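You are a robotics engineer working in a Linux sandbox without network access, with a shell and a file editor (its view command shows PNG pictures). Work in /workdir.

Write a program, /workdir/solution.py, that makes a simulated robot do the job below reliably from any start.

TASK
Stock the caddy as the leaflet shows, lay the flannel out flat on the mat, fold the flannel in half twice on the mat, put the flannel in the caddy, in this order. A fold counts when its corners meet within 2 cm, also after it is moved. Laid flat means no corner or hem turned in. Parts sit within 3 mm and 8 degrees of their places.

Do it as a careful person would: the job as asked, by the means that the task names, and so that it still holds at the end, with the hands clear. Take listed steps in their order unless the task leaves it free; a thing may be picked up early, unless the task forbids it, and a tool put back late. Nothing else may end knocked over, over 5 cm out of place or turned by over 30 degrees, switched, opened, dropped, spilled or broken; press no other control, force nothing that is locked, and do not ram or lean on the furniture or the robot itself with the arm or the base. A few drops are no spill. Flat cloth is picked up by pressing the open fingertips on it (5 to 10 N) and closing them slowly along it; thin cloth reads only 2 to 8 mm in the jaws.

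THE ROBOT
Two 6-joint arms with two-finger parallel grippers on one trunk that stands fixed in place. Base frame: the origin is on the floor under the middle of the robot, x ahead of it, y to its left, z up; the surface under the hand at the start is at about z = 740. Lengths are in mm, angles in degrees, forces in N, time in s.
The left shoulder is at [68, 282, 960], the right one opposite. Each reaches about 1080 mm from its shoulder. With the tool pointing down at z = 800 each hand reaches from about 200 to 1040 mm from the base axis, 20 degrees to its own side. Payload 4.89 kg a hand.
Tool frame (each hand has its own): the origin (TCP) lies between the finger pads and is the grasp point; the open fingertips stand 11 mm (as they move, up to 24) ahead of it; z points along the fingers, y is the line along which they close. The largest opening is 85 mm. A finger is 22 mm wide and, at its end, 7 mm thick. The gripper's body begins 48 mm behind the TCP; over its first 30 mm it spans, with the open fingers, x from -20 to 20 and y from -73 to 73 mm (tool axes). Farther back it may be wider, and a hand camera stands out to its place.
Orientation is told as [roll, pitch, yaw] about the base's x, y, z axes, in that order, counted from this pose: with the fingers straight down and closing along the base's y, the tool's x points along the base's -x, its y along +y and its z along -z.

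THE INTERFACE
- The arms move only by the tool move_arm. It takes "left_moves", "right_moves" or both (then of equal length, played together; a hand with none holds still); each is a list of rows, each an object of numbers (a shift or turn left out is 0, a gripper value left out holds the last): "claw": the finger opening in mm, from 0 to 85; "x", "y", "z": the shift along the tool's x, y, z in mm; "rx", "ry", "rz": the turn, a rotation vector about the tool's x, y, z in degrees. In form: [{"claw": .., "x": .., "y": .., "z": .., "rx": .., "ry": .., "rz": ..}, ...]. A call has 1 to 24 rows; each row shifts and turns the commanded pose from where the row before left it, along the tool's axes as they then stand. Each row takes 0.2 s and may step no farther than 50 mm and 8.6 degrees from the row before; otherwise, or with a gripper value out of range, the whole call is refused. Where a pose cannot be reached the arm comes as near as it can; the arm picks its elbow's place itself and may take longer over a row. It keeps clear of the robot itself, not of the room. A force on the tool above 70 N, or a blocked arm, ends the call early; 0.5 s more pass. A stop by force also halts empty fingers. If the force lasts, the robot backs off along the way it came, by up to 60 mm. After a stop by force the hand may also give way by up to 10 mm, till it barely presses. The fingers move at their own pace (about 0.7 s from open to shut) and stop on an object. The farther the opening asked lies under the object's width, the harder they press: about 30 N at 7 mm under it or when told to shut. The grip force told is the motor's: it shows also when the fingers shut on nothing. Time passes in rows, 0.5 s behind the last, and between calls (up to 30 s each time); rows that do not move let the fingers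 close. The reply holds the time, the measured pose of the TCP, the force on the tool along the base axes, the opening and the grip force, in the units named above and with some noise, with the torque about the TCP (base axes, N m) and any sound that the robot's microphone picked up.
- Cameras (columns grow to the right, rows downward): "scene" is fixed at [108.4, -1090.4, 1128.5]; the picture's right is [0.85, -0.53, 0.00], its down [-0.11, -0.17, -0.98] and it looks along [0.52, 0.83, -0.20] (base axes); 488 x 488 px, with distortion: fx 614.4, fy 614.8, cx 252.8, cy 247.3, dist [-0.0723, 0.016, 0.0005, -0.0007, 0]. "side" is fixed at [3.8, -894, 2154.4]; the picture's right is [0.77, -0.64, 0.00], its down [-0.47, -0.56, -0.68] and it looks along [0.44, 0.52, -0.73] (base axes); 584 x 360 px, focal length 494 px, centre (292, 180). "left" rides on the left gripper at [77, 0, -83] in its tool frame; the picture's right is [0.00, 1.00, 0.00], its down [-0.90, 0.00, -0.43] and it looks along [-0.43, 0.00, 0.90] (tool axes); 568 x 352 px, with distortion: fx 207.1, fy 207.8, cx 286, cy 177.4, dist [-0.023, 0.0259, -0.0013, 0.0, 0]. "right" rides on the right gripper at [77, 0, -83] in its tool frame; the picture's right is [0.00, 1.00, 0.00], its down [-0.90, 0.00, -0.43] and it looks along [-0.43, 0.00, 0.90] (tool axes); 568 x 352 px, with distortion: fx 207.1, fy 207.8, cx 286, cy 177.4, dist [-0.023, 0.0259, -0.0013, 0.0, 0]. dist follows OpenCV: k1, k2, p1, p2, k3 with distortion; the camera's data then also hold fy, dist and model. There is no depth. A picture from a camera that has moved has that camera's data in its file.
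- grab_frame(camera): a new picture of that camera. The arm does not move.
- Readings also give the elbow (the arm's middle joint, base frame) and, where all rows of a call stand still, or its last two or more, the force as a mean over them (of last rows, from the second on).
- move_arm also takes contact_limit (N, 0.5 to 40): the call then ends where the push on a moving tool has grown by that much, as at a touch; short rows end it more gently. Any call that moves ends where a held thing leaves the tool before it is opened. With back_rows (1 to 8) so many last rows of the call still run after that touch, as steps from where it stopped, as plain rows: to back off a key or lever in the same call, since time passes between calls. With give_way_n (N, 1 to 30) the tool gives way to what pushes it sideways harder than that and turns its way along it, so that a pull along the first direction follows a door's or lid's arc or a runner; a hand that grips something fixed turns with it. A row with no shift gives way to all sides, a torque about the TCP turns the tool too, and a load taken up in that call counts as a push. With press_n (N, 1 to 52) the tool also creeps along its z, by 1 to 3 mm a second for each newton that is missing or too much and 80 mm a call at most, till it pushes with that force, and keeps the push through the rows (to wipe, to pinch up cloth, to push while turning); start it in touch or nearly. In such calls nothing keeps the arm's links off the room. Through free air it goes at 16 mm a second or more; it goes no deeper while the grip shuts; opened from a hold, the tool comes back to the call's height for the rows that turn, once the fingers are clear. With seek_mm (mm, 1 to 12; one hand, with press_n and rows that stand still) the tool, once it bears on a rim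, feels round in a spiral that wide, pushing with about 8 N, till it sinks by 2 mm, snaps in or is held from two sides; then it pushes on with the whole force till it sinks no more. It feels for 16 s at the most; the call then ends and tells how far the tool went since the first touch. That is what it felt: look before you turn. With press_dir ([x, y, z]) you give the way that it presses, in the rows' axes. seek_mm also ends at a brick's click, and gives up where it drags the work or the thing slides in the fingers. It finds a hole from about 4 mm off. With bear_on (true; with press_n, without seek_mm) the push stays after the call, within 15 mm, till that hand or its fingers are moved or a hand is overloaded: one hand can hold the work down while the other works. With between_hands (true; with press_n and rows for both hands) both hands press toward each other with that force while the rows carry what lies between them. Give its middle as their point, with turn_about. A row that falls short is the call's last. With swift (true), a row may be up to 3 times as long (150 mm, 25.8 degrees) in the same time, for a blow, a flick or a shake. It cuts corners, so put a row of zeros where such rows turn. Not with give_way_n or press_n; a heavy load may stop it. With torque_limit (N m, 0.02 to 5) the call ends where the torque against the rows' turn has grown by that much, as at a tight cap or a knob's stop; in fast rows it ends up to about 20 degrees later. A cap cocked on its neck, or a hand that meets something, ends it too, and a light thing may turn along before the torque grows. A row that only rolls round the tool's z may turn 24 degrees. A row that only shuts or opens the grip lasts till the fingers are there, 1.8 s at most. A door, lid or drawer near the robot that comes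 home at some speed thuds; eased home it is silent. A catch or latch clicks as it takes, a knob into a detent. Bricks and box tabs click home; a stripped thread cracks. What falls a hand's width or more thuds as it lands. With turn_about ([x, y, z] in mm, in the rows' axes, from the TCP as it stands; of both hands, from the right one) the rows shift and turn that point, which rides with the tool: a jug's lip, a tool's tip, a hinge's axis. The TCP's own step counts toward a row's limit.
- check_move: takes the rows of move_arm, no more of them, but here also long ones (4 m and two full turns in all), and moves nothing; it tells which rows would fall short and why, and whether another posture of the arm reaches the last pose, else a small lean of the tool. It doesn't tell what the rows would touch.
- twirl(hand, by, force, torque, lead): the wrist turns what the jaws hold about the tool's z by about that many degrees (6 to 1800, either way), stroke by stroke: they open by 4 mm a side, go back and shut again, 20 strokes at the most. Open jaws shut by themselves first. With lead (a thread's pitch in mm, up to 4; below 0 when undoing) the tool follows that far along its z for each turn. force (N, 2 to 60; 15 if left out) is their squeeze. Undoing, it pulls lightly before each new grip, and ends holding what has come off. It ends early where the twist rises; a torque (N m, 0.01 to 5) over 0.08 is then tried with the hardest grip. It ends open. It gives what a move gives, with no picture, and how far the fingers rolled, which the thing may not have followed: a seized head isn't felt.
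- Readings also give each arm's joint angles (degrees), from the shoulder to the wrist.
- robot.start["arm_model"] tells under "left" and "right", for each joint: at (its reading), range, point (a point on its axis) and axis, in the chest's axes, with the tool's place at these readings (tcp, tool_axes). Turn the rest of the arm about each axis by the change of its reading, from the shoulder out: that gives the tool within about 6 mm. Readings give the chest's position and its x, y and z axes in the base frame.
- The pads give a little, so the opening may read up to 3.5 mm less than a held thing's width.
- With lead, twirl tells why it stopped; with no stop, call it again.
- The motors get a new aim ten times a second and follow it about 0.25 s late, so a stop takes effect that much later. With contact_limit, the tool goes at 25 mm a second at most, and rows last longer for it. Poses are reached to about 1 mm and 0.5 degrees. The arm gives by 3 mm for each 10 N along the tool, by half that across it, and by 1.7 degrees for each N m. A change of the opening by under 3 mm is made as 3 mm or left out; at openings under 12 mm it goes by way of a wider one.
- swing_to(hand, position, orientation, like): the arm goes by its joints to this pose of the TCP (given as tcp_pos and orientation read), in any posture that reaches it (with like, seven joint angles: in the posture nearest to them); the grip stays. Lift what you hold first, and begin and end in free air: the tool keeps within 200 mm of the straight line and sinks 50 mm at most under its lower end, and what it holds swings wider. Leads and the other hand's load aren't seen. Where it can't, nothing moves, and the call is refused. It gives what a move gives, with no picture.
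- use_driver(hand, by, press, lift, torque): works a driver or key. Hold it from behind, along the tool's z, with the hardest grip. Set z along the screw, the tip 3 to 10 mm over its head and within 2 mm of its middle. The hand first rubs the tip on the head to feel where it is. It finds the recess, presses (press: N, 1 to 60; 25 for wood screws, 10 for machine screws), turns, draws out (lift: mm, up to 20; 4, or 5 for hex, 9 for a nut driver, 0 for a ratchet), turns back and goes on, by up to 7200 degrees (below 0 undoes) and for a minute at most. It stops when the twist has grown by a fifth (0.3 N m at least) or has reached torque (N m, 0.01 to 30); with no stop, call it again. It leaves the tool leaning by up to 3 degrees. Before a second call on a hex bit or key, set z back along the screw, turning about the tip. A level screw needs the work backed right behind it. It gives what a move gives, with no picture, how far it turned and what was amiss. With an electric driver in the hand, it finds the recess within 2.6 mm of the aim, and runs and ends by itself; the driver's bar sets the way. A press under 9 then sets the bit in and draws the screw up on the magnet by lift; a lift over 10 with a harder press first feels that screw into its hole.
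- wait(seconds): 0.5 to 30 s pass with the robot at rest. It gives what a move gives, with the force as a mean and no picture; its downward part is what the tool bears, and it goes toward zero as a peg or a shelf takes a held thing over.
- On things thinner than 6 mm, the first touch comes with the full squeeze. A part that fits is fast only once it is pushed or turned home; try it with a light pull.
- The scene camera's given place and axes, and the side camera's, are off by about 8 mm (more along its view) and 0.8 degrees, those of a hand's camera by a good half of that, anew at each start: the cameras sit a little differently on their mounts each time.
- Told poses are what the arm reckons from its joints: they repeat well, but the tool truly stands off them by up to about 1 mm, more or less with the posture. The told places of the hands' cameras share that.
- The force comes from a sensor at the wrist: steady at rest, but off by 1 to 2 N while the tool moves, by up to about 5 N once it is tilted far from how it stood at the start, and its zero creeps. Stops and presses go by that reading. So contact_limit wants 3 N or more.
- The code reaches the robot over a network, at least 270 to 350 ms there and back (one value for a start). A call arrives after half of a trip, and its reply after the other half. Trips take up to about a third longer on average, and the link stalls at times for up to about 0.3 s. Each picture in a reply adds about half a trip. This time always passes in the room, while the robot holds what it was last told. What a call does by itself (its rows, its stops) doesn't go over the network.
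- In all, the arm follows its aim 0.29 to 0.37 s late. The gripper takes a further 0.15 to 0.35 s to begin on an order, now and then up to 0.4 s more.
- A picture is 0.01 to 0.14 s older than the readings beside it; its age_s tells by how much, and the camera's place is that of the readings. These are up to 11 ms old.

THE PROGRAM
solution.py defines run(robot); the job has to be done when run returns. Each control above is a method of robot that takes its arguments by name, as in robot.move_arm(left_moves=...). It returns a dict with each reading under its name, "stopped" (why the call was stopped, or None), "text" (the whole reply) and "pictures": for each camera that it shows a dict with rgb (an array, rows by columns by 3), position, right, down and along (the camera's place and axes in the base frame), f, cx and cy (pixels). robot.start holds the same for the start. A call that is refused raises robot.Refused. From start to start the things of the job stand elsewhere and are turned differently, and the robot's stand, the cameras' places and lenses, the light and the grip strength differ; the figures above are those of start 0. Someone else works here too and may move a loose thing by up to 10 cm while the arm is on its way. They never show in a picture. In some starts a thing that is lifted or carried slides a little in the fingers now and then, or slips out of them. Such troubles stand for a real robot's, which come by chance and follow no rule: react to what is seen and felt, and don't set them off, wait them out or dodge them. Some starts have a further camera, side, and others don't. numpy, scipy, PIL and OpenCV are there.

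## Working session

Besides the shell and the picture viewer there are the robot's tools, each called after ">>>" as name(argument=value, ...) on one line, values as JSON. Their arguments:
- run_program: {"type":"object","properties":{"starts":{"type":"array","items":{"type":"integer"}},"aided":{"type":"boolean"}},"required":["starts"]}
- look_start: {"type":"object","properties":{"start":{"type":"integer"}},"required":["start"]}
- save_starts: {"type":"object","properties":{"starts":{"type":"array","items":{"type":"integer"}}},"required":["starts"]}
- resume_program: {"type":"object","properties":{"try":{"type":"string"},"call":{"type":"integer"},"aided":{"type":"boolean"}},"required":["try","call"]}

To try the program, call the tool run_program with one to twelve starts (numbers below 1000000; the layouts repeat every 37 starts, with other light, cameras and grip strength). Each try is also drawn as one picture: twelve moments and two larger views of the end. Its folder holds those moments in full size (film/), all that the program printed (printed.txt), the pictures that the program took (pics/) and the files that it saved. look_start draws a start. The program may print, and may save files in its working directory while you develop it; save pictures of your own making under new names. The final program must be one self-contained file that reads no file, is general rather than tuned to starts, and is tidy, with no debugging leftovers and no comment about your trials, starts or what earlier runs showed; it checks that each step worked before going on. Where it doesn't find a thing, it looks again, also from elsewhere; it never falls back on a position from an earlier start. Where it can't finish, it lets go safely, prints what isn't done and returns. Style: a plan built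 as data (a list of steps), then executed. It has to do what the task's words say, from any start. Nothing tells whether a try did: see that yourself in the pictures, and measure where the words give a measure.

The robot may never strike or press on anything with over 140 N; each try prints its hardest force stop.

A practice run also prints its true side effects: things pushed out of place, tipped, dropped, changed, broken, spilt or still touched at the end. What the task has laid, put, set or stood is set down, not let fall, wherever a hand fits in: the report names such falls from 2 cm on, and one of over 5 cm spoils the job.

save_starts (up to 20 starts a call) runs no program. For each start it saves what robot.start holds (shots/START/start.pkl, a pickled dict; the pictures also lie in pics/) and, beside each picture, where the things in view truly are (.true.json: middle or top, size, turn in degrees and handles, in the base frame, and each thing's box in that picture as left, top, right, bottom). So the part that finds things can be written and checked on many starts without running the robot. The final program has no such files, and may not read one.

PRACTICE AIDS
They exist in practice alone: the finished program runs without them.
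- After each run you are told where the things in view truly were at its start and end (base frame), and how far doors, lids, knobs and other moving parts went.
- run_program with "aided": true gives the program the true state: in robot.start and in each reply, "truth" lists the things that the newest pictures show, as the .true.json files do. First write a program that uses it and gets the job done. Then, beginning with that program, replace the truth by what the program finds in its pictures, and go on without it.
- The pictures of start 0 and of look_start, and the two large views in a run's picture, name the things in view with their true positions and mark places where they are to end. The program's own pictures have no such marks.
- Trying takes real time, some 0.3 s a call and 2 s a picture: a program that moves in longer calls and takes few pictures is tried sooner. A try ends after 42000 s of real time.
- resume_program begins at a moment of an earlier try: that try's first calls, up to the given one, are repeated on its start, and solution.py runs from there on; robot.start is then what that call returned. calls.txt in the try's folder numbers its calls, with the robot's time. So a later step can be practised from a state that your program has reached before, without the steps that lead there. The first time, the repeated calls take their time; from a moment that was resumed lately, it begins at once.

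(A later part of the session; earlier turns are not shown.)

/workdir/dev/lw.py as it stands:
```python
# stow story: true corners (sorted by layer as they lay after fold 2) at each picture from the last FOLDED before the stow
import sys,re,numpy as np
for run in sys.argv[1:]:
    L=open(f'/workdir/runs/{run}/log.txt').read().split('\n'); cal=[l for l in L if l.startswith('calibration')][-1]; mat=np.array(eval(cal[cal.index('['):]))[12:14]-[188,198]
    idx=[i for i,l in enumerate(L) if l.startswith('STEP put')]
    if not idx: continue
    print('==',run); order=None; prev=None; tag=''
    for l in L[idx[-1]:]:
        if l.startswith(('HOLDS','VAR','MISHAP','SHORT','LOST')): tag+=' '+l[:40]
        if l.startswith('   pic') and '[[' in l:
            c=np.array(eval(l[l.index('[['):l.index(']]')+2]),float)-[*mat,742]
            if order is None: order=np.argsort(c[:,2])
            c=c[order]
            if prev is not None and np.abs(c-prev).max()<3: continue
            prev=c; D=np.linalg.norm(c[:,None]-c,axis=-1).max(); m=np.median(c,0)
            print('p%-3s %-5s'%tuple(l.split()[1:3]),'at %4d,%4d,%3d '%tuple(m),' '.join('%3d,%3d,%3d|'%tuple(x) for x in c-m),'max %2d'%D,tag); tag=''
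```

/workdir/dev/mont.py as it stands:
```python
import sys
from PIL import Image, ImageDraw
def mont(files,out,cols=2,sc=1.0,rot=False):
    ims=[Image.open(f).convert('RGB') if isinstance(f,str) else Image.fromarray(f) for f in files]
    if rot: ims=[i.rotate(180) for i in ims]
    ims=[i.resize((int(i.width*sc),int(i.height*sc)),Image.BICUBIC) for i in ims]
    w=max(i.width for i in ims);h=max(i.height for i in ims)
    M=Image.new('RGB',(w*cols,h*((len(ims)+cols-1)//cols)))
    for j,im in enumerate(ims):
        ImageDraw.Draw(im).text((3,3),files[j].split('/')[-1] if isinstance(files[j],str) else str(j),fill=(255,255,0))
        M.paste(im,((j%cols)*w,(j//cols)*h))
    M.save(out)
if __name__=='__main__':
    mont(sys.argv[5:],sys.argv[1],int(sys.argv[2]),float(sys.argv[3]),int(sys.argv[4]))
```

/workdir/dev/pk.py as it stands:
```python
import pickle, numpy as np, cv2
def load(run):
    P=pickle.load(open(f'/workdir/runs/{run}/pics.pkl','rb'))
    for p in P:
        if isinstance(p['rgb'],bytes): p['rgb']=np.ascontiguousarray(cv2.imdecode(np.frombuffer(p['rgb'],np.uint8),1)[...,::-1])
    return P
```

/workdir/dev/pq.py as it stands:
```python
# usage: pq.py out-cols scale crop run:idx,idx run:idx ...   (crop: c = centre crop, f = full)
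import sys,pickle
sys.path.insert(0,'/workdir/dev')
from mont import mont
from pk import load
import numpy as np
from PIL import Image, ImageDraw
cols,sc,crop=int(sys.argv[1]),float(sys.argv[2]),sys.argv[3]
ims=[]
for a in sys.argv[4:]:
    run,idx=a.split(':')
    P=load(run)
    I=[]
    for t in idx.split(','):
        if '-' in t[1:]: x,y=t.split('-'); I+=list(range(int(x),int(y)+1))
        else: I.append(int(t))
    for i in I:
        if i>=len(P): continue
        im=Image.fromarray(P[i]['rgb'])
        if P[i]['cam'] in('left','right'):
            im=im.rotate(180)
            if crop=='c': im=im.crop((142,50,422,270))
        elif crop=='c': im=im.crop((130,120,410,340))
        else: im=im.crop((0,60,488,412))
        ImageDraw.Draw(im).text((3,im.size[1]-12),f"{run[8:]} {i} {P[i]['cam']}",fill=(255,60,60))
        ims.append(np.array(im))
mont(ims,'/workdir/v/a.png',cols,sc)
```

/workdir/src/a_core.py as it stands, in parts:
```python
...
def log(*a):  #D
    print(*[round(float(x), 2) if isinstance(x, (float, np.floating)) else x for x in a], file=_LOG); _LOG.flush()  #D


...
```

```bash
cd /workdir; python dev/lw.py 055_start8 055_start9 055_start12 055_start15 055_start16 055_start17 055_start18 055_start21 055_start22 055_start23 055_start25 055_start26 | cut -c1-170 | head -150
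```

```text
== 055_start8
p105 left  at  131,  48,  5   -1,  1,  0|  -2, -1,  0|   6,  2,  0|   1, -6, 10| max 14 
p107 scene at   79, 106,232    0,  0, -2|   3, -5, -5|   0,  0,  2|  -9,  8, 10| max 23  HOLDS stack 3.9
p108 right at  197,-210,  8    4,  2, -1|  -5, -7,  0|   3, -2,  0|  -3,  3, 18| max 21 
p109 right at  199,-214,  8    2,  6, -1|  -7, -2,  0|   1,  2,  0|  -1, -2, 13| max 17 
== 055_start9
p134 left  at  162,  52,  5   -4,  3, -3|  -2,  0, -1|   7, -2,  1|   2,  0,  2| max 13 
p136 scene at  111, 111,233   -1,  3, -8|  -2,  2, -6|   6, -4,  6|   1, -2,  6| max 17  HOLDS stack 4.3
p137 right at  199,-216,  9   -2,  4, -2|  -3,  1, -2|   7, -3,  2|   2, -1,  4| max 13 
p138 right at  201,-220,  7   -3,  8,  0|  -4,  2, -1|   7, -2,  0|   3, -3,  1| max 14 
== 055_start12
p141 left  at  161,  40,  3   -3,  0, -2|  -4,  0, -1|  11,  0,  1|   3,  0,  2| max 15 
p143 scene at  109,  97,234   -1,  1, -6|  -6,  5, -7|   5, -1,  7|   1, -1,  6| max 19  HOLDS stack 5.8
p144 right at  203,-218,  9   -3,  2, -4|  -3,  1, -3|   9, -1,  3|   3, -1,  3| max 14 
p145 right at  204,-220,  6   -3,  3, -1|  -3,  2,  0|   9, -2,  0|   3, -3,  1| max 13 
== 055_start15
p115 left  at  141,  47,  2   -2,  1, -1|   7, -2,  0|  -5,  0,  0|   2,  0,  2| max 13 
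p117 scene at   93, 104,235   44,-52,-234|   1,  0,  1|  -5,  6, -1|  -1,  0, 10| max 254  HOLDS stack 4.4
p118 right at  207,-206, 10  -65,171, 23|   6, -4, -3|   0,  4, -2|   0,-11,  2| max 195 
p121 left  at  134, 136,  1  -56,  0,  0|  63,  0,  0|  31, 23,  3| -31,-39,  0| max 120  MISHAP run:1925 < stow:1867 < check_tray HOLDS left 2.4
p123 right at  242, 230,  1   14, 24,  0| -114,-24,  0| -14,-116,  6|  29, 41,  0| max 163  HOLDS left 3.2
p125 right at  174, 169,  4  -194,-55, -4| 158,176, 25|  20,-14, -3| -20, 14,  3| max 422  HOLDS left 2.4
p127 right at  174, 169,  4  -196,-51, -3| 158,176, 25|  20,-14, -3| -20, 14,  3| max 421  HOLDS right 0.4
p128 right at  174, 169,  4  -200,-43, -4| 158,176, 25|  20,-14, -3| -20, 14,  3| max 420  HOLDS right 0.0
p129 left  at   95, 243,  3  -89,-233, 10| -104,203, -4|  90,  7,  2|  89, -7, -2| max 437  HOLDS right 2.0
p130 left  at  129, 220,  1  -123,-210, 13| -57,214, -1|  57, 30,  0| 111,-30,  0| max 430 
p132 left  at  145, 188,  4   98,-151,  3| -93,171, -1| -109,-138,  0|  93,138,  0| max 375  HOLDS left 4.0
p133 left  at   79, 193,  4  115,-147,  3| -98,165, -3| -94,-144, -2|  94,144,  2| max 379 
p134 left  at   52, 193,  2  109,-148,  5| -96,166, -4| -98,-143, -6|  96,143,  4| max 376 
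p135 left  at   53, 193,  9  106,-148, -2| -94,168,  2| -96,-144,  2|  94,144, -3| max 374  HOLDS faces 2.0 1.6 [18.5 20.5]
p137 left  at  175, 187, 16  152,-155,-12| -152,164, 13| -153,-155, 12| 153,155,-13| max 441 
p139 left  at  170, 187,  3  156,-155,  0| -156,162,  0| -157,-155,  0| 157,155,  0| max 445 
p141 left  at  136, 190,  2  157,-158,  1| -158,158, -2| -157,-156,  0| 157,156,  0| max 446 
p142 left  at  112, 188,  0  155,-160,  3| -155,158, -2| -159,-154, -2| 159,154,  2| max 445 
p143 left  at  114, 188,  7  154,-159, -4| -154,159,  6| -156,-155,  4| 155,155, -4| max 443  HOLDS faces 2.0 1.6 [18.5 20.5]
p145 right at  112,  85, 41  -154,-24,-52| 157, 24, 38| -155, 25, 38| 154,-29,-38| max 328 
p147 left  at  113,  63, 17  -153, -2,-29| 153,  2, 14| -160, 10, 14| 153, -8,-14| max 315 
p149 left  at  112,  57,  2  -154,  2,-13| 154, -5,  6| -159,  1, -1| 155, -1,  1| max 314 
== 055_start16
p109 left  at  162,  55,  2   -1, -1, -1|   1,  8,  0|  -3, -1,  0|   6,  1,  7| max 11 
p111 scene at  108, 118,229    0,  2, -3|  -3,  0,  0|   0,  0,  0|   0, -4,  7| max 11  HOLDS stack 6.3
p112 right at  197,-214,  7    0,  9, -2|   0,  0,  1|   0,  0, -1|   3, -6,  7| max 17 
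p113 right at  201,-221,  5  -13, 14,  0|   3,  1,  0|  -3, -1,  0|   6, -1,  4| max 24 
== 055_start17
p133 left  at  152,  44,  9   -1,  4, -5|  -3, -3, -2|  12,  1,  2|   1, -1, 11| max 16 
p135 scene at  106, 102,235   54,-40,-223|  -2,  1,  1|   2, -1, -1| -10, 10, 19| max 256  HOLDS stack 3.9
p136 right at  197,-208, 12  -103,218,  2|   0, -5, -2|   3,  0, -3|   0,  0, 22| max 246 
== 055_start18
p117 left  at  164,  53,  7    0,  0, -6|  -3, -2, -1|   9,  0,  1|   0,  1, 13| max 20 
p119 scene at  109, 109,237    2, -1, -8|  -2,  2, -2|   5, -4,  2|  -3,  1, 15| max 24  HOLDS stack 4.3
p120 right at  196,-212, 17    1,  2,-12|  -1,  1, -1|   7, -6,  1|  -1, -1, 16| max 29 
p121 right at  199,-216, 10    0,  6, -5|   0,  3,  0|   6, -4,  0|   0, -3,  9| max 16 
== 055_start21
p151 left  at  162,  51,  9   -4,  4, -5|  -2,  0, -3|   3,  0,  3|   2, -1,  5| max 12 
p153 scene at  108, 111,242   25,-41,-230|   0,  2, -3|   0,  0,  3|   0,  0,  7| max 242  HOLDS stack 2.9
p154 right at  211,-201, 12  -116,195, 25|   1,  4, -5|   3, -4, -3|  -1,-11,  3| max 236 
== 055_start22
p161 left  at  168,  58,  1    2,  0,  0|  -6,  0,  0|  -2,  0,  0|   7,  5,  5| max 16 
p163 scene at  116, 114,229   -1,  0,  2|  43,-50,-228|  -3,  3, -2|   1,  0, 18| max 255  HOLDS stack 4.0
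p164 right at  197,-215, 13   -1, -2, -8| -77,213, 26|   1,  2, -8|  10, -5,  8| max 236 
== 055_start23
p116 left  at  164,  58,  5   -2,  1, -4|  -1,  1, -2|   3, -2,  2|   1, -1,  3| max  9 
p118 scene at  102, 119,240    5, -4, -4|   2, -4,-10|  -6,  4, 13|  -2,  4,  4| max 25  HOLDS stack 4.8
p119 right at  201,-216, 18    5,  0, -8|   2, -1, -9|  -7,  0, 13|  -2,  7,  8| max 24 
p120 right at  206,-219,  9    2,  1, -4|  -1, -1, -3|   1, -2,  9| -11, 10,  3| max 18 
== 055_start25
p115 left  at  161,  54,  5    1,  0, -3|  -1,  1, -1|   1, -3,  1|  -1,  0, 12| max 15 
p117 scene at  106, 108,228    3,  0, -2|   0,  0,  0|   0,  0,  0|  -1,  4, 17| max 21  HOLDS stack 4.4
p118 right at  207,-212,  8    2,  1, -3|   1,  4,  1|  -1, -2, -1|  -1, -1, 20| max 23 
p121 left  at  101,  46,  4   14,  1,  0|   2, -1,  0|  -2,  5,  0| -14,-34, -3| max 46  MISHAP run:1925 < stow:1867 < check_tray HOLDS left 6.0
p123 right at  196, 264,  6   58,-11,  3|  10,-20, -4| -10, 11,  3| -14, 32, -3| max 84  HOLDS left 4.4
p125 right at  236, 196,  9  -81,-108,  2| -51,-104,  0|  51,127,  0|  81,104, -8| max 270  HOLDS left 3.6
p126 left  at  237, 196, 10  -82,-108,  1| -52,-104, -1|  52,125,  2|  81,104, -9| max 268 
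p127 right at  224, 265,  1  112, 83, 40|  86, 76,  0| -86,-106,  0| -127,-76,  0| max 290  HOLDS left 2.0
p128 left  at  227, 261,  1  113, 85, 35|  89, 72,  0| -89,-102,  0| -130,-72,  0| max 292 
p129 right at  186, 189, 11  -125,-41,  2| -89,-62,  5|  89,121, -2|  99, 41,-10| max 268  HOLDS left 3.2
p131 right at  119, 216,  1  218,133, 31|  17,  6,  0| -17,-159,  0| -20, -6,  0| max 377  HOLDS left 2.0
p133 left  at   92, 233,  4  -80,219,  1| 110, 10, -3| -75,-222,  9|  75,-10, -1| max 441  HOLDS right 3.2
p134 left  at  128, 198,  2  -40,243,  1| 120,-23, -1| -111,-187, 11|  40, 23, -1| max 436 
p136 left  at  148, 173,  4  -139,134,  0|  58,163, 17|  97,-134, -3| -58,-169,  0| max 358  HOLDS left 6.0
== 055_start26
p118 left  at  162,  62,  2   10,  1, -1|   0,  0, -1|   0,  0,  1|   0, -1, 13| max 17 
p123 right at  255, 316,  3   -6, 30,  4|  31,-30, -2|   6,-38, -2| -45, 44,  2| max 106  HOLDS stack 53.6 LOST MISHAP run:1925 < stow:1862 < carry:1358 HOLDS left 4.7
p125 right at  290, 257,  1   -2,-14,  0| -15, 20,  0|   2, 14,  0|  26,-30,  0| max 65  HOLDS left 4.7
p127 right at  260, 271,  7  -22,  3,  5|   8, -3, -6|   9,-45, -5|  -8, 47,  6| max 95  HOLDS left 4.3
p129 right at  276, 266,  5    4,-15, 33|  10, 15,  2|  -8, 54, -2|  -4,-60, -4| max 115  HOLDS left 4.0
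p130 left  at  278, 263,  2    7,-17, 28|  11, 17, -1| -11, 57,  1|  -7,-57, -1| max 115 
p131 right at  250, 285,  3   -9, -2,  7|   6,  2, -2|  11,-22, -1|  -6, 33,  1| max 58  HOLDS left 4.7
p134 right at  188, 188, 13   53,130, -5| -53,-89, 17| -53,-97,  5|  71, 89,-12| max 252  MISHAP spread:1767 < open_up:1650 < take HOLDS left 7.1
p136 right at  152, 183,  2  -101,-161, -1| 190,170, 31| -10,  3, -1|  10, -3,  1| max 443  HOLDS left 3.7
p138 left  at   88, 245,  5  -75,-229, 21| -82,218,  4|  81,  3, -4|  75, -3, -4| max 448  HOLDS right 2.8
p139 left  at  122, 220,  2  -110,-204, 23| -44,236,  1|  99,-20, -1|  44, 20, -1| max 446 
p141 left  at  141, 193,  7  101,-147, -6| -110,157,  0|  81,148,  2| -81,-151,  0| max 370  HOLDS left 1.9
```

```bash
cd /workdir; for s in 8 9 12 15 16 17 18 21 22 23 25 26; do echo "== $s"; grep -B2 -A2 "HOLDS stack" runs/055_start$s/log.txt | grep -v "^--" | sed -e 's/{.press_n.*}/PRESS/' | cut -c1-200; done
```

```text
== 8
   t 791.3 w 5 n 3   L [768.5 259.5 762.4   9.8 -11.1 -48.8] F[-0.2  0.2 -0.4] o69.9 g0.1
   t 801.3 w 100 n 10 PRESS  L [768.2 259.8 769.   10.  -11.3 -48.8] F[-0.6 -0.2  4.4] o3.9 g7.6
HOLDS stack 3.9
   t 804.3 w 31 n 10   L [718.8 317.1 991.8  17.4 -17.6 -45.1] F[ 0.   0.3 -2.3] o3.9 g7.6
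   pic 107 scene [[724, 313, 972], [724, 313, 977], [715, 321, 985], [727, 308, 969]] 985.0 0.12
== 9
   t 938.2 w 4 n 3   L [752.5  72.2 762.3  10.1 -11.1 -47.5] F[0.  0.7 0.3] o70.3 g0.2
   t 943.8 w 41 n 10 PRESS  L [752.4  72.4 768.5  10.2 -11.3 -47.5] F[-0.6  1.5  4.3] o4.3 g23.0
HOLDS stack 4.3
   t 947.6 w 37 n 10   L [699.5 128.  991.7  17.8 -17.4 -45.5] F[ 0.7  1.5 -0.4] o4.3 g23.1
   pic 136 scene [[706, 122, 967], [708, 117, 981], [713, 115, 981], [705, 121, 969]] 990.0 0.12
== 12
   t 1125.9 w 3 n 3   L [752.1  59.3 762.5  10.4 -10.7 -45.6] F[-0.6 -1.   1.8] o70.6 g0.1
   t 1135.3 w 58 n 10 PRESS  L [751.4  59.1 767.7  10.6 -10.8 -45.6] F[-1.  -1.1  4.7] o5.8 g7.0
HOLDS stack 5.8
   t 1138.3 w 19 n 10   L [696.5 114.3 992.6  17.9 -17.6 -45. ] F[-0.6 -1.1  1.6] o5.8 g7.2
   pic 143 scene [[704, 106, 970], [706, 103, 982], [710, 103, 983], [699, 110, 969]] 993.0 0.12
== 15
   t 815.5 w 4 n 3   L [780.  263.5 762.2  10.2 -11.1 -47.8] F[ 0.1  0.2 -0.6] o70.4 g0.0
   t 825.1 w 102 n 10 PRESS  L [779.3 263.6 768.2  10.2 -11.1 -47.9] F[-1.9 -0.1  5.8] o4.4 g7.4
HOLDS stack 4.4
   t 828.2 w 33 n 10   L [727.3 321.4 991.2  17.6 -17.8 -45. ] F[-0.1  0.6 -2. ] o4.4 g7.4
   pic 117 scene [[733, 316, 976], [783, 258, 743], [737, 310, 988], [740, 310, 979]] 990.0 0.13
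== 16
   t 772.8 w 6 n 3   L [752.1  76.1 762.5  10.7 -10.4 -44.6] F[-0.4 -0.1  0.7] o69.9 g0.1
   t 782.2 w 113 n 10 PRESS  L [751.2  76.2 767.9  10.5 -10.4 -44.6] F[-1.4  0.2  5.1] o6.3 g6.0
HOLDS stack 6.3
   t 785.2 w 39 n 10   L [697.5 132.  992.4  17.6 -17.9 -45. ] F[-0.4 -0.6 -0.5] o6.1 g4.4
   pic 111 scene [[703, 126, 971], [704, 128, 968], [704, 122, 978], [700, 126, 971]] 991.0 0.11
== 17
   t 1220.4 w 3 n 3   L [746.8 210.1 761.2  10.4 -10.8 -47.2] F[-0.2  0.   1.3] o70.3 g0.0
   t 1230.6 w 62 n 10 PRESS  L [746.1 210.8 767.9  10.4 -10.9 -47.1] F[-0.9 -0.7  3.9] o3.9 g14.6
HOLDS stack 3.9
   t 1233.7 w 26 n 10   L [694.2 266.4 993.1  17.6 -17.3 -45. ] F[-0.7 -0.6  0.3] o3.9 g14.4
   pic 135 scene [[700, 259, 979], [756, 218, 754], [692, 268, 997], [704, 257, 976]] 997.0 0.13
== 18
   t 933.4 w 4 n 3   L [754.  115.9 761.8  10.7 -10.5 -45. ] F[ 0.3 -0.6  0.4] o70.4 g0.1
   t 942.5 w 86 n 10 PRESS  L [754.  116.5 768.3  10.7 -10.7 -44.9] F[-1.2  0.6  5.4] o4.3 g5.6
HOLDS stack 4.3
   t 945.4 w 29 n 10   L [699.2 171.2 991.7  17.8 -17.8 -45.3] F[ 0.  -0.8 -1. ] o4.3 g5.2
   pic 119 scene [[710, 162, 982], [701, 168, 995], [707, 165, 971], [702, 169, 977]] 995.0 0.12
== 21
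   t 814.5 w 4 n 3   L [752.4 268.7 762.2  10.4 -10.5 -45. ] F[-2.2  0.2  0.8] o70.5 g0.1
   t 817.0 w 12 n 10 PRESS stopped in row 4 (left hand): the held thing left the tool; the commanded pose is now the measured one L [752.6 269.2 764.3  10.4 -10.4 -45.1] F[-2.9  0.1  2.9] o53.2 g0.5
HOLDS stack 53.2
   t 820.2 w 11 n 11   L [696.3 323.4 993.3  18.  -17.5 -44.9] F[-2.7  0.1  0.2] o56.4 g0.1
LOST
   t 1272.6 w 4 n 3   L [750.  268.  761.9  10.2 -10.6 -46.6] F[-3.2  1.6  1.1] o70.5 g0.0
   t 1278.0 w 37 n 10 PRESS  L [749.5 267.8 768.   10.2 -10.7 -46.5] F[-4.3  0.   4.8] o2.9 g42.3
HOLDS stack 2.9
   t 1281.0 w 28 n 10   L [696.7 324.9 993.1  17.7 -17.7 -45. ] F[-4.1  1.   0.8] o2.9 g41.9
   pic 153 scene [[703, 319, 981], [729, 276, 754], [703, 317, 992], [704, 317, 988]] 992.0 0.12
== 22
   t 736.4 w 5 n 3   L [748.3 225.3 762.7  10.4 -10.8 -45.8] F[0.8 0.2 0.6] o70.4 g0.1
   t 745.9 w 109 n 10 PRESS  L [748.2 225.1 768.1  10.6 -10.9 -45.9] F[-0.5  0.4  4.7] o4.8 g5.7
HOLDS stack 4.8
   t 748.9 w 37 n 10   L [692.4 279.6 992.4  17.8 -17.4 -44.7] F[ 2.3 -0.2  1. ] o4.8 g5.1
   pic 103 scene [[703, 272, 970], [688, 284, 977], [700, 271, 995], [753, 220, 743]] 995.0 0.13
   t 1419.2 w 3 n 3   L [754.7 224.3 762.2  10.5 -10.7 -46.9] F[0.4 1.1 1.2] o70.4 g0.0
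   t 1428.5 w 64 n 10 PRESS  L [754.3 224.8 768.1  10.2 -10.9 -46.9] F[0.9 0.5 3.8] o4.0 g11.3
HOLDS stack 4.0
   t 1431.5 w 27 n 10   L [701.9 279.4 992.4  17.7 -17.6 -44.9] F[1.2 0.2 0. ] o4.0 g11.8
   pic 163 scene [[709, 272, 969], [711, 269, 974], [713, 269, 990], [755, 219, 743]] 990.0 0.13
== 23
   t 881.9 w 3 n 3   L [747.8 175.7 761.9  10.8 -10.5 -44.2] F[-1.5 -0.6  1.8] o70.0 g0.0
   t 890.6 w 86 n 10 PRESS  L [748.2 176.1 768.2  10.5 -10.2 -44.2] F[-3.6  0.8  5.1] o4.8 g8.1
HOLDS stack 4.8
   t 893.6 w 32 n 10   L [690.8 231.  993.6  18.1 -18.  -45.1] F[-1.8 -1.2  0.5] o4.8 g7.8
   pic 118 scene [[701, 222, 978], [694, 230, 986], [690, 230, 995], [698, 222, 972]] 995.0 0.12
== 25
   t 870.0 w 4 n 3   L [795.3 119.8 762.4  10.2 -10.7 -47.7] F[-1.1  0.5  0.3] o70.0 g0.0
   t 879.0 w 107 n 10 PRESS  L [794.6 120.2 768.    9.9 -11.  -47.7] F[-5.   1.3  5.6] o4.4 g8.1
HOLDS stack 4.4
   t 881.9 w 36 n 10   L [741.9 176.3 992.4  17.8 -17.6 -44.9] F[-1.3  0.6  0.1] o4.1 g8.0
   pic 117 scene [[751, 165, 970], [752, 166, 971], [755, 165, 968], [750, 170, 988]] 992.0 0.11
== 26
   t 876.4 w 3 n 3   L [756.3  77.5 762.   10.7 -10.7 -44.6] F[0.3 0.9 0.6] o70.1 g0.1
   t 879.1 w 11 n 10 PRESS stopped in row 4 (left hand): the held thing left the tool; the commanded pose is now the measured one L [756.   78.  764.3  10.8 -10.7 -44.7] F[1.2 0.3 1. ] o53.6 g0.1
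HOLDS stack 53.6
   t 882.3 w 13 n 11   L [700.1 131.7 993.6  17.7 -17.8 -45.1] F[ 1.1 -0.1 -1.3] o56.4 g0.0
LOST
```

```bash
cd /workdir; sed -n 236,292p src/f_fold.py; cat dev/states.py; ls dev/exp2*.py; cat dev/t55.py | head -120
```

```text
    def draw_near(self, ends):
        """Drag the near hem by its ends to the table's edge, so that they do not turn under; returns where they are."""
        hands, slack = HANDS[::-1], np.clip(CLOTH - (ends[1, 1] - ends[0, 1]), 0, 16)
        if ends[:, 0].max() < BRINK + 12:
            return ends
        self.press_on({hand: (max(x + 16, 4), y - SIDE[hand] * 16, -45 * SIDE[hand]) for hand, (x, y) in zip(hands, ends)})
        self.slide({hand: (min(BRINK - x, 0), SIDE[hand] * (1 + slack / 2)) for hand, x in zip(hands, ends[:, 0])})
        return np.minimum(ends, (BRINK, np.inf))

    def overhang(self, ends):
        """Push the near hem on until it stands out over the table's edge; returns its right and left end."""
        hands = HANDS[::-1]
        for behind, inset, share in ((52, 32, 1.0), (56, 32, 0.7), (64, 45, 0.7)):
            misses, slack = BRINK - OVERHANG - ends[:, 0], np.clip(CLOTH - norm(ends[1] - ends[0]), 0, 16)
            if misses.min() > -7.5 and misses.max() < 7:
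                break
            ways = np.where(misses > 4, misses + 4, share * misses)
            spots = {hand: (max(x + behind, 40 if way > 0 else 12), y - SIDE[hand] * inset, -45 * SIDE[hand]) for hand, (x, y), way in zip(hands, ends, ways)}
            self.press_on(spots)
            self.slide({hand: (max(way, -8 - spots[hand][0]), SIDE[hand] * slack / 2) for hand, way in zip(hands, ways)})
            ends = self.near_ends(ends + np.outer(misses, (1, 0)))
        return ends

    def choose_grips(self, span, ways):
        """Settle how the hands are to hold a hem, so far apart: how far each one's fingers point to the left, and its yaw."""
        self.grips = {}
        for hand, (toe, yaw) in zip(HANDS, ways):
            slant = PAD_WIDTH / 2 * np.sin(np.radians(toe))
            tips = (0, SIDE[hand] * span / 2 + slant, abs(slant))
            self.grips[hand] = frame(tips, turn_matrix("x", toe) @ turn_matrix("z", yaw) @ TOOL_DOWN) @ frame(-FINGERTIPS * UP)
            self.reversed[hand] = -yaw

    def take_by_faces(self, ends, ways, layers=1):
        """Take the near hem by its faces, close to its right and left end, where it stands out over the table's edge.

        Returns the place of the grip, the hem's length, and how far the right and the left hand bite."""
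        for inset in (20, 32, 24):
            ends = self.near_ends(ends)
            if layers == 1:
                ends = self.overhang(ends)
            place, width = np.array([BRINK - 1.5, ends[:, 1].mean(), 0.0]), norm(ends[1] - ends[0])
            self.choose_grips(width - 2 * inset, ways)
            self.go(self.hem_path(place, APPROACH), claw=dict.fromkeys(HANDS, 85))
            for ahead, rise, opening in SCOOP:
                self.go(self.hem_path(place, [(ahead, rise + 2 * (layers - 1), 50)]), claw=dict.fromkeys(HANDS, opening))
            self.rig.grip(dict.fromkeys(HANDS, [0, 0]))
            log("HOLDS faces", self.rig.opening("left"), self.rig.opening("right"), place[0] - ends[::-1, 0])  #D
            for hand in HANDS: self.rig.look(hand)  #D
            if all(1.0 < self.rig.opening(hand) < 8 + 4 * layers for hand in HANDS):
                self.carry(self.hem_path(place, [(10, 40, 50)]))
                return place, width, place[0] - ends[:, 0]
            self.rig.grip(dict.fromkeys(HANDS, [85]))
            self.go(self.hem_path(place, APPROACH[-2::-1]))
        raise Mishap

    def release_hem(self, place, station, way, layers=1):


STATES = {0: {'mounts': {'left': [1.818, 0.418, -4.957, -0.08, 0.113, 0.121], 'right': [-3.21, -2.054, -1.73, 0.295, -0.123, -0.064]}, 'mat': [783.08, 303.65, 0.03], 'caddy': [763.4, -39.55, 0.02], 'eyes': {'left': [[0.000965, -0.902532, -0.430622, 76.833657], [0.999999, 0.000707, 0.00076, -0.049004], [-0.000382, -0.430623, 0.902532, -83.068415], [0.0, 0.0, 0.0, 1.0]], 'right': [[0.000718, -0.90267, -0.430333, 76.659238], [1.0, 0.000614, 0.000382, -0.111017], [-8e-05, -0.430333, 0.90267, -82.891156], [0.0, 0.0, 0.0, 1.0]]}}, 1: {'mounts': {'left': [7.493, 2.501, -0.83, 0.457, -0.321, 0.447], 'right': [-0.395, 0.352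, 0.45, -0.032, -0.471, 0.527]}, 'mat': [831.42, 303.69, -0.12], 'caddy': [812.05, -39.95, -0.11], 'eyes': {'left': [[0.000284, -0.903153, -0.429319, 76.693912], [1.0, 6.3e-05, 0.000529, -0.356844], [-0.00045, -0.429319, 0.903153, -83.236099], [0.0, 0.0, 0.0, 1.0]], 'right': [[0.000558, -0.903044, -0.429547, 76.751699], [1.0, 0.00036, 0.000542, -0.316931], [-0.000335, -0.429548, 0.903044, -82.978584], [0.0, 0.0, 0.0, 1.0]]}}, 3: {'mounts': {'left': [4.334, 1.306, -2.667, -0.609, -0.037, 0.664], 'right': [0.99, 1.545, 0.652, -0.256, -0.345, 0.32]}, 'mat': [783.14, 205.42, -0.22], 'caddy': [762.4, -140.17, -0.17], 'eyes': {'left': [[-0.000186, -0.902411, -0.430877, 77.19375], [1.0, 0.000205, -0.000861, 0.061273], [0.000865, -0.430877, 0.90241, -83.137517], [0.0, 0.0, 0.0, 1.0]], 'right': [[-6e-06, -0.902656, -0.430364, 77.128928], [1.0, 8.3e-05, -0.000189, -0.026575], [0.000207, -0.430364, 0.902656, -82.85517], [0.0, 0.0, 0.0, 1.0]]}}, 5: {'mounts': {'left': [3.613, 0.995, 5.365, -0.326, -0.396, -0.076], 'right': [-1.334, 0.929, -3.463, -0.091, 0.162, 0.095]}, 'mat': [782.05, 304.73, -0.04], 'caddy': [762.03, -39.71, -0.21], 'eyes': {'left': [[-0.000155, -0.903052, -0.429531, 77.191237], [1.0, -0.000296, 0.00026, -0.183875], [-0.000362, -0.429531, 0.903052, -83.15338], [0.0, 0.0, 0.0, 1.0]], 'right': [[-0.000121, -0.903039, -0.429559, 77.184423], [1.0, -0.000265, 0.000276, -0.364973], [-0.000363, -0.429559, 0.903039, -83.03942], [0.0, 0.0, 0.0, 1.0]]}}, 6: {'mounts': {'left': [0.077, -4.441, 2.304, -0.047, -0.698, -0.179], 'right': [5.094, -0.524, -3.876, -0.187, 0.413, 0.034]}, 'mat': [782.35, 353.46, -0.05], 'caddy': [762.94, 9.62, 0.04], 'eyes': {'left': [[0.00041, -0.902964, -0.429716, 76.746983], [1.0, 0.000187, 0.000561, -0.179525], [-0.000426, -0.429716, 0.902964, -83.055176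], [0.0, 0.0, 0.0, 1.0]], 'right': [[0.000451, -0.902699, -0.430271, 76.717647], [1.0, 0.000457, 8.8e-05, -0.356427], [0.000117, -0.430271, 0.9027, -82.835835], [0.0, 0.0, 0.0, 1.0]]}}, 8: {'mounts': {'left': [-6.139, -0.704, 8.817, 0.159, 0.053, 0.471], 'right': [-3.304, -1.841, -2.397, -0.11, 0.201, 0.362]}, 'mat': [832.27, 404.19, 0.08], 'caddy': [813.32, 60.31, 0.0], 'eyes': {'left': [[0.00026, -0.90243, -0.430836, 76.860972], [1.0, 0.000487, -0.000415, 0.200888], [0.000585, -0.430836, 0.90243, -82.980453], [0.0, 0.0, 0.0, 1.0]], 'right': [[0.000215, -0.902565, -0.430554, 76.539195], [1.0, 0.000591, -0.000739, 0.303631], [0.000922, -0.430553, 0.902565, -82.730788], [0.0, 0.0, 0.0, 1.0]]}}, 9: {'mounts': {'left': [0.086, -2.588, 1.172, 0.077, -0.194, 0.03], 'right': [-3.102, -1.099, 5.856, 0.144, -0.331, 0.064]}, 'mat': [783.76, 205.52, -0.16], 'caddy': [762.2, -139.44, -0.22], 'eyes': {'left': [[0.00051, -0.902801, -0.430059, 77.085054], [1.0, 0.000428, 0.000287, 0.218313], [-7.5e-05, -0.430059, 0.902801, -83.251651], [0.0, 0.0, 0.0, 1.0]], 'right': [[0.000822, -0.902972, -0.429699, 76.888063], [1.0, 0.000968, -0.00012, 0.251185], [0.000524, -0.429698, 0.902972, -82.802732], [0.0, 0.0, 0.0, 1.0]]}}, 13: {'mounts': {'left': [-0.382, 0.076, 10.165, 0.012, 0.051, 0.266], 'right': [-1.654, -2.019, -3.68, -0.074, -0.076, -0.332]}, 'mat': [832.08, 254.95, -0.11], 'caddy': [812.15, -89.14, -0.04], 'eyes': {'left': [[0.000148, -0.902867, -0.429919, 76.889599], [1.0, 0.00011, 0.000112, 0.300519], [-5.4e-05, -0.429919, 0.902867, -83.170566], [0.0, 0.0, 0.0, 1.0]], 'right': [[0.000256, -0.902941, -0.429765, 77.003847], [1.0, 0.000231, 0.000109, 0.379937], [1e-06, -0.429765, 0.902941, -83.100315], [0.0, 0.0, 0.0, 1.0]]}}, 14: {'mounts': {'left': [-1.848, 4.284, 6.673, 0.471, -0.603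, 0.212], 'right': [-3.625, 4.389, 4.25, -0.091, 0.083, -0.425]}, 'mat': [783.79, 402.64, -0.01], 'caddy': [763.89, 59.69, -0.01], 'eyes': {'left': [[3.5e-05, -0.902272, -0.431168, 76.910704], [1.0, -0.00025, 0.000604, -0.023706], [-0.000653, -0.431168, 0.902272, -83.046609], [0.0, 0.0, 0.0, 1.0]], 'right': [[0.000645, -0.902375, -0.430952, 76.779967], [0.999999, 0.000179, 0.001122, -0.311023], [-0.000936, -0.430952, 0.902374, -82.795995], [0.0, 0.0, 0.0, 1.0]]}}, 15: {'mounts': {'left': [2.37, 3.187, -3.359, 0.654, 0.157, -0.232], 'right': [-2.794, -0.536, -1.01, -0.327, 0.485, 0.25]}, 'mat': [832.75, 403.88, -0.13], 'caddy': [812.81, 60.53, -0.17], 'eyes': {'left': [[0.000322, -0.902385, -0.430931, 77.204452], [1.0, 0.000164, 0.000404, 0.243063], [-0.000294, -0.430931, 0.902385, -83.163106], [0.0, 0.0, 0.0, 1.0]], 'right': [[-0.000424, -0.902472, -0.430748, 77.256138], [1.0, -0.000557, 0.000182, 0.360515], [-0.000404, -0.430748, 0.902472, -82.931798], [0.0, 0.0, 0.0, 1.0]]}}, 18: {'mounts': {'left': [5.532, 2.344, 6.421, -0.161, -0.091, 0.174], 'right': [1.408, 1.687, 11.32, -0.223, -0.124, 0.067]}, 'mat': [783.34, 254.6, 0.05], 'caddy': [762.97, -90.4, -0.03], 'eyes': {'left': [[-0.000435, -0.902515, -0.430659, 77.11784], [1.0, -0.000533, 0.000107, -0.163431], [-0.000326, -0.430658, 0.902515, -83.376422], [0.0, 0.0, 0.0, 1.0]], 'right': [[-0.000338, -0.902631, -0.430415, 77.158967], [1.0, -0.000561, 0.000392, -0.292068], [-0.000595, -0.430414, 0.902631, -83.047084], [0.0, 0.0, 0.0, 1.0]]}}, 24: {'mounts': {'left': [3.417, 3.367, 6.613, 0.091, -0.29, 0.417], 'right': [0.116, 3.171, 9.382, 0.45, 0.291, 0.093]}, 'mat': [832.51, 353.33, -0.03], 'caddy': [813.84, 9.77, 0.04], 'eyes': {'left': [[0.001382, -0.902949, -0.429745, 76.549186], [0.999999, 0.001142, 0.000816, -0.116145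], [-0.000246, -0.429746, 0.90295, -83.20525], [0.0, 0.0, 0.0, 1.0]], 'right': [[0.001763, -0.902956, -0.42973, 76.466198], [0.999998, 0.001614, 0.000712, -0.165058], [5.1e-05, -0.42973, 0.902957, -82.713274], [0.0, 0.0, 0.0, 1.0]]}}}
STARTS = {0: [695, 324, 986, 628, -202, 984], 1: [564, 289, 1055, 413, -585, 1089], 3: [599, 292, 1086, 713, -360, 1031], 5: [671, 332, 1032, 628, -161, 1057], 6: [647, 395, 1076, 429, -557, 1110], 8: [580, 433, 1075, 617, -78, 994], 9: [644, 279, 1086, 397, -627, 998], 13: [693, 281, 997, 653, -267, 1049], 14: [644, 461, 997, 592, -119, 1001], 15: [632, 360, 1076, 555, -79, 1019], 18: [709, 273, 1020, 679, -190, 1010], 24: [559, 300, 1059, 662, -195, 1059]}


def where():
    import traceback
    log("MISHAP", " < ".join(f"{f.name}:{f.lineno}" for f in traceback.extract_tb(__import__("sys").exc_info()[2])))


def known(robot, rig, bench, start=None):
    if start is None:
        here = np.r_[robot.start["left_tcp_pos"], robot.start["right_tcp_pos"]]
        start = min(STARTS, key=lambda s: norm(here - STARTS[s]))
    state = STATES[start]
    rig.mounts = {k: np.array(v) for k, v in state["mounts"].items()}
    rig.eyes = {k: np.array(v) for k, v in state["eyes"].items()}
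    bench.mat, bench.caddy = np.array(state["mat"]), np.array(state["caddy"])
    log("calibration 1", [0] * 12 + state["mat"])
    return start
dev/exp2.py
dev/exp20.py
from mock import *
g['where']=lambda: print(traceback.format_exc())
Tip.refound=lambda s,o: s; Tip.squared=lambda s,o: s.point
R=lambda x,y,a,b: poly([(x,y),(x+a,y),(x+a,y+b),(x,y+b)])
g['outline_in']=lambda *a: R(-80,-80,160,160)
cut=lambda c: poly([(20,35+c),(20+c,35),(330-c,35),(330,35+c),(330,345-c),(330-c,345),(20+c,345),(20,345-c)])
for cxy in [(813,-40),(813,60),(763,-140),(763,60),(813,-90),(813,10),(763,-40)]:
    rig=MockRig(); b=bench(*cxy); f=Folder(rig,b)
    outs=[]; last=[None]
    def outline(h,s,half):
        if half==460: last[0]=outs.pop(0); return last[0]
        if half==230: return R(s[0]-2,35,300,310) if last[0][:,1].max()>300 else last[0]
        if half==110: return R(s[0],s[1],10,10)
        return R(-45.5,35,310,310)
    f.outline=outline
    rig.q['left']=f.reaching("left",(140,180,360),0.0); rig.q['right']=CLEAR.copy(); rig.aim=dict(rig.q)
    x=-20 if cxy==(813,60) else 3
    outs[:]=[R(30,35,220,310),cut(22),R(20,35,310,310),R(20,35,310,310), R(-49,52,310,158),R(x,55,158,158),R(x,55,158,158)]
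    print(cxy); f.spread(); f.fold_once(); f.fold_again(); f.stow()
    f.fetch(R(56,-227,160,160))
    show(rig)
    print('   t',round(rig.reading['t']))
```

```bash
cd /workdir; cat > dev/lf2.py <<'E'
# fold-2 story: true corners at each picture from the last 'fold again' step up to the stow
import sys,re,numpy as np
for run in sys.argv[1:]:
    L=open(f'/workdir/runs/{run}/log.txt').read().split('\n'); cal=[l for l in L if l.startswith('calibration')][-1]; mat=np.array(eval(cal[cal.index('['):]))[12:14]-[188,198]
    for i0 in [i for i,l in enumerate(L) if l.startswith('STEP fold the flannel in half again')]:
        print('==',run); rows=[]; tag=''
        for l in L[i0+1:]:
            if l.startswith(('STEP put','MISHAP')): break
            if l.startswith(('HOLDS','LOWER','FOLDED')): tag+=' '+l[:48]
            if l.startswith('   pic') and '[[' in l:
                c=np.array(eval(l[l.index('[['):l.index(']]')+2]),float)-[*mat,742]
                rows.append((l.split()[1:3],c,tag)); tag=''
        if not rows: continue
        c=rows[0][1]; near=np.argsort(c[:,0])[:2]; far=np.argsort(c[:,0])[2:]
        order=[*far[np.argsort(c[far,2])],*near[np.argsort(-c[near,2])]]
        prev=None
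        for n,c,tag in rows:
            c=c[order]
            if prev is not None and np.abs(c-prev).max()<2 and not tag: continue
            prev=c
            print('p%-3s %-5s'%tuple(n),' '.join('%4d,%3d,%3d|'%tuple(x) for x in c),tag)
E
python dev/lf2.py 055_start8 055_start9 055_start12 055_start16 055_start17 055_start18 055_start23 055_start25 055_start26 | cut -c1-150
```

```text
== 055_start8
p92  left   256, 51, 15|  269, 52, 19|  -43, 57,  1|  -39, 50,-12| 
p93  left   255, 51, 15|  266, 53, 19|  -40, 58, 14|  -39, 49, 12|  HOLDS faces 2.8 2.3 [18.1 21.1]
p95  right  129, 49, 15|  141, 51, 21|   82, 59, 77|   81, 50, 77| 
p97  right  113, 49, 15|  124, 51, 20|   81, 58, 80|   80, 49, 80|  LOWER [149.9  47.5] [152.9 205.5] [np.float64(14
p99  left   114, 49, 14|  124, 51, 19|  113, 52, 35|  111, 44, 35|  LOWER [129.9  47.5] [134.9 205.5] [np.float64(11
p101 left   116, 49, 13|  126, 50, 16|  134, 51, 19|  127, 44, 28| 
p102 left   128, 46,  5|  129, 49,  5|  137, 50,  6|  132, 41, 16|  FOLDED [163.3 167.  159.2 161.6] [4.4 9.  9.  2.
== 055_start9
p121 left   272, 57,  5|  275, 55,  6|  -39, 59,  2|  -40, 62,  1| 
p122 left   272, 57,  5|  275, 55,  6|  -39, 61, 13|  -37, 62, 10|  HOLDS faces 2.4 2.4 [14.1 10.1]
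p124 right  167, 55,  5|  169, 53,  6|  104, 59, 79|  103, 61, 79| 
p126 right  158, 56,  5|  160, 54,  7|  104, 60, 78|  103, 62, 78|  LOWER [171.  53.] [173.  211.1] [np.float64(3.6)
p128 left   158, 56,  5|  160, 53,  7|  159, 53, 33|  158, 54, 33|  LOWER [162.  54.] [166.  212.1] [np.float64(3.6)
p130 left   158, 55,  4|  160, 53,  6|  170, 51,  9|  165, 52, 10| 
p131 right  158, 55,  2|  160, 52,  4|  170, 50,  7|  165, 52,  8|  FOLDED [162.4 160.7 155.7 160.7] [2.6 3.8 3.8 1.
== 055_start12
p128 left   266, 38,  1|  269, 39,  2|  -43, 47, 11|  -33, 50,  9| 
p129 left   266, 39,  1|  265, 39,  3|  -44, 47, 18|  -40, 46, 13|  HOLDS faces 2.5 2.5 [19.4 14.4]
p131 right  162, 40,  1|  160, 39,  3|  105, 48, 83|  103, 46, 79| 
p133 right  158, 40,  1|  157, 40,  3|  105, 49, 84|  103, 47, 80|  LOWER [166.   39.4] [167. 197.] [np.float64(4.1)
p135 left   158, 40,  1|  157, 39,  2|  157, 43, 38|  155, 41, 35|  LOWER [163.   39.4] [164. 197.] [np.float64(4.5)
p137 left   158, 40,  1|  157, 39,  2|  172, 40,  4|  163, 39,  5| 
p138 right  158, 40,  1|  157, 39,  2|  172, 40,  4|  164, 39,  5|  FOLDED [163.8 161.3 156.  159.4] [5.  5.  3.1 1.
== 055_start16
p98  left   255, 64,  1|  269, 54, 11|  -35, 71, 13|  -47, 64,  3| 
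p99  left   255, 64,  1|  265, 53, 11|  -36, 72, 11|  -43, 63, 15|  HOLDS faces 2.3 2.7 [20.2 18.2]
p101 right  161, 56,  1|  159, 53,  9|  103, 71, 75|  105, 62, 85| 
p103 left   161, 56,  1|  159, 53, 10|  150, 68, 29|  153, 58, 39|  LOWER [163.  52.] [164. 210.] [np.float64(4.2), 
p105 left   161, 56,  1|  159, 53,  6|  163, 64,  5|  167, 57, 17| 
p106 right  161, 53,  1|  159, 53,  3|  163, 63,  2|  168, 56, 10|  FOLDED [164.7 158.2 156.8 161. ] [3.8 3.8 1.6 1.
== 055_start17
p122 left   264, 65, 13|  263, 52, 20|  -46, 63, -4|  -38, 63,-13| 
p123 left   260, 61, 13|  257, 49, 18|  -48, 64, 19|  -33, 62,  5|  HOLDS faces 2.5 2.5 [17. 20.]
p125 right  150, 55, 13|  147, 43, 18|  106, 64, 90|   98, 62, 71| 
p127 left   150, 53, 11|  148, 42, 16|  144, 47, 44|  134, 46, 26|  LOWER [154.   47.4] [158.  199.4] [np.float64(7.
p129 left   151, 49,  5|  149, 41,  9|  164, 46, 13|  147, 47, 22| 
p130 right  151, 48,  4|  149, 41,  7|  164, 45, 11|  153, 43, 20|  FOLDED [163.1 158.3 160.2 161.2] [4.9 4.9 4.8 4.
== 055_start18
p106 left   268, 52,  1|  266, 51, 18|  -45, 52,  4|  -40, 51, -9| 
p107 left   268, 52,  1|  264, 52, 16|  -42, 53, 18|  -39, 47, 14|  HOLDS faces 2.4 2.4 [23. 18.]
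p109 right  164, 53,  1|  158, 53, 13|  106, 53, 81|  104, 46, 79| 
p111 left   164, 53,  1|  158, 53, 14|  157, 55, 37|  155, 49, 35|  LOWER [165.  51.] [165. 208.] [np.float64(2.8), 
p113 left   164, 53,  1|  161, 51,  7|  172, 53, 10|  163, 55, 23| 
p114 right  164, 53,  1|  161, 51,  6|  173, 53,  9|  164, 54, 21|  FOLDED [165.  164.5 160.6 161. ] [7.4 7.4 4.7 3.
== 055_start23
p103 left   271, 57,  4|  272, 59,  5|  -38, 58,  3|  -42, 62,  2| 
p104 left   270, 58,  4|  270, 58,  6|  -37, 59, 13|  -39, 62, 13|  HOLDS faces 2.4 2.4 [18.4 17.4]
p106 right  165, 60,  4|  164, 60,  5|  105, 58, 74|  105, 61, 78| 
p108 right  162, 60,  4|  162, 60,  5|  105, 58, 76|  105, 61, 79|  LOWER [168.   61.4] [168.  216.4] [np.float64(3.
p110 left   162, 60,  3|  162, 60,  5|  154, 56, 31|  154, 58, 35|  LOWER [164.   59.4] [160.  214.4] [np.float64(3.
p112 left   162, 60,  1|  163, 60,  3|  168, 56,  7|  167, 58,  9| 
p113 right  162, 60,  1|  163, 60,  3|  168, 56,  7|  166, 57,  8|  FOLDED [158.  161.3 158.  160.4] [2.1 4.6 4.6 1.
== 055_start25
p102 left   275, 53,  4|  272, 55, 16|  -37, 59, 11|  -37, 61, -7| 
p103 left   275, 53,  4|  272, 56, 16|  -35, 57, 10|  -36, 59,  9|  HOLDS faces 2.4 2.7 [14.1 13.1]
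p105 right  171, 55,  4|  166, 58, 17|  102, 57, 75|  102, 59, 78| 
p107 right  162, 55,  4|  158, 58, 17|  102, 57, 74|  102, 59, 77|  LOWER [172.   53.4] [172.  211.4] [np.float64(2.
p109 left   162, 55,  4|  159, 56, 12|  154, 53, 29|  154, 55, 32|  LOWER [163.   54.4] [164.  211.4] [np.float64(2.
p111 left   162, 54,  3|  160, 55,  5|  162, 51,  7|  160, 55, 20| 
p112 right  162, 54,  2|  160, 55,  4|  162, 51,  6|  160, 54, 17|  FOLDED [161.6 160.9 154.8 162.3] [4.  2.8 2.8 4.
== 055_start26
p105 left   268, 58,  1|  270, 59,  7|  -43, 62,  4|  -30, 65,-12| 
p106 left   268, 58,  1|  267, 58,  7|  -42, 62, 16|  -29, 69,  2|  HOLDS faces 2.5 3.7 [21.9 15.9]
p108 right  164, 62,  1|  164, 62,  7|  105, 62, 80|   98, 69, 65| 
p110 right  161, 62,  1|  161, 62,  7|  106, 62, 81|   98, 69, 66|  LOWER [167.   60.7] [165.  215.8] [np.float64(2.
p112 left   161, 62,  1|  162, 62,  8|  157, 63, 35|  147, 70, 21|  LOWER [164.   60.7] [163.  215.8] [np.float64(2.
p114 left   161, 62,  1|  162, 62,  5|  172, 63,  4|  154, 67, 18| 
p115 right  161, 62,  1|  162, 62,  3|  172, 63,  1|  161, 61, 15|  FOLDED [163.5 159.4 157.2 162.3] [7.8 7.8 4.2 1.
```

```bash
cd /workdir; ls runs | tail -40 | tr '\n' ' '; echo; for r in runs/05[0-4]*; do echo $r $(grep -c "STACK" $r/log.txt); done; grep -A14 "^STACK" runs/054*/log.txt | cut -c1-170
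```

```text
051_start6 051_start8 051_start9 052_start1 052_start10 052_start11 052_start14 052_start19 052_start2 052_start24 052_start25 052_start3 052_start4 052_start6 052_start7 053_start1 053_start10 053_start13 053_start14 053_start19 053_start2 053_start20 053_start24 053_start25 053_start4 053_start5 053_start6 054_start8 055_start12 055_start15 055_start16 055_start17 055_start18 055_start21 055_start22 055_start23 055_start25 055_start26 055_start8 055_start9 
runs/050_start1 0
runs/050_start11 0
runs/050_start14 0
runs/050_start16 0
runs/050_start19 0
runs/050_start2 0
runs/050_start21 0
runs/050_start22 0
runs/050_start24 0
runs/050_start25 0
runs/050_start6 0
runs/050_start7 0
runs/051_start0 0
runs/051_start1 0
runs/051_start13 0
runs/051_start14 0
runs/051_start15 0
runs/051_start18 0
runs/051_start24 0
runs/051_start3 0
runs/051_start5 0
runs/051_start6 0
runs/051_start8 0
runs/051_start9 0
runs/052_start1 0
runs/052_start10 0
runs/052_start11 0
runs/052_start14 0
runs/052_start19 0
runs/052_start2 0
runs/052_start24 0
runs/052_start25 0
runs/052_start3 0
runs/052_start4 0
runs/052_start6 0
runs/052_start7 0
runs/053_start1 0
runs/053_start10 0
runs/053_start13 0
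runs/053_start14 0
runs/053_start19 0
runs/053_start2 0
runs/053_start20 0
runs/053_start24 0
runs/053_start25 0
runs/053_start4 0
runs/053_start5 0
runs/053_start6 0
runs/054_start8 1
STACK Tip(point=array([116.5,  29.9]), inward=132.71412577219792)
   t 344.8 w 3 n 3   L [745.8 252.  761.4  10.1 -11.  -47.1] F[ 0.1 -0.1 -0.7] o70.4 g0.0
   t 354.5 w 86 n 10 {'press_n': 5.0, 'press_dir': [0.2588187928120347, 0.0003613794428911751, 0.9659258262890682]}  L [745.2 252.  768.9   9.9 -10.6 -47.2] F[-2.8  1.5  
HOLDS left 3.7
   pic 12 left [[748, 247, 759], [751, 246, 750], [747, 250, 752], [747, 249, 756]] 767.0 0.24
   pic 13 scene [[748, 247, 759], [751, 246, 750], [747, 250, 752], [747, 249, 756]] 767.0 0.24
   pic 14 right [[748, 247, 759], [751, 246, 750], [747, 250, 752], [747, 249, 756]] 767.0 0.24
   t 357.4 w 13 n 2   L [737.1 261.8 811.3  17.7 -18.2 -45.1] F[-0.1  0.1 -2.4] o3.7 g6.7
HOLDS 3.7
   pic 15 right [[741, 256, 803], [746, 253, 795], [741, 257, 796], [741, 257, 800]] 803.0 0.23
   t 359.8 w 25 n 4   L [713.1 288.4 900.9  17.7 -18.2 -45.1] F[ 0.  -0.4 -2. ] o3.7 g7.3
HOLDS 3.7
   pic 16 right [[718, 282, 892], [722, 280, 885], [717, 284, 885], [717, 283, 889]] 892.0 0.15
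   t 362.2 w 24 n 4   L [692.5 310.3 990.7  17.6 -18.2 -45.1] F[ 0.   0.  -2.1] o3.7 g6.4
HOLDS 3.7
```

```bash
cd /workdir/dev; python pq.py 2 1.4 f 054_start8:12,14,15,16
```

```text
(no output)
```

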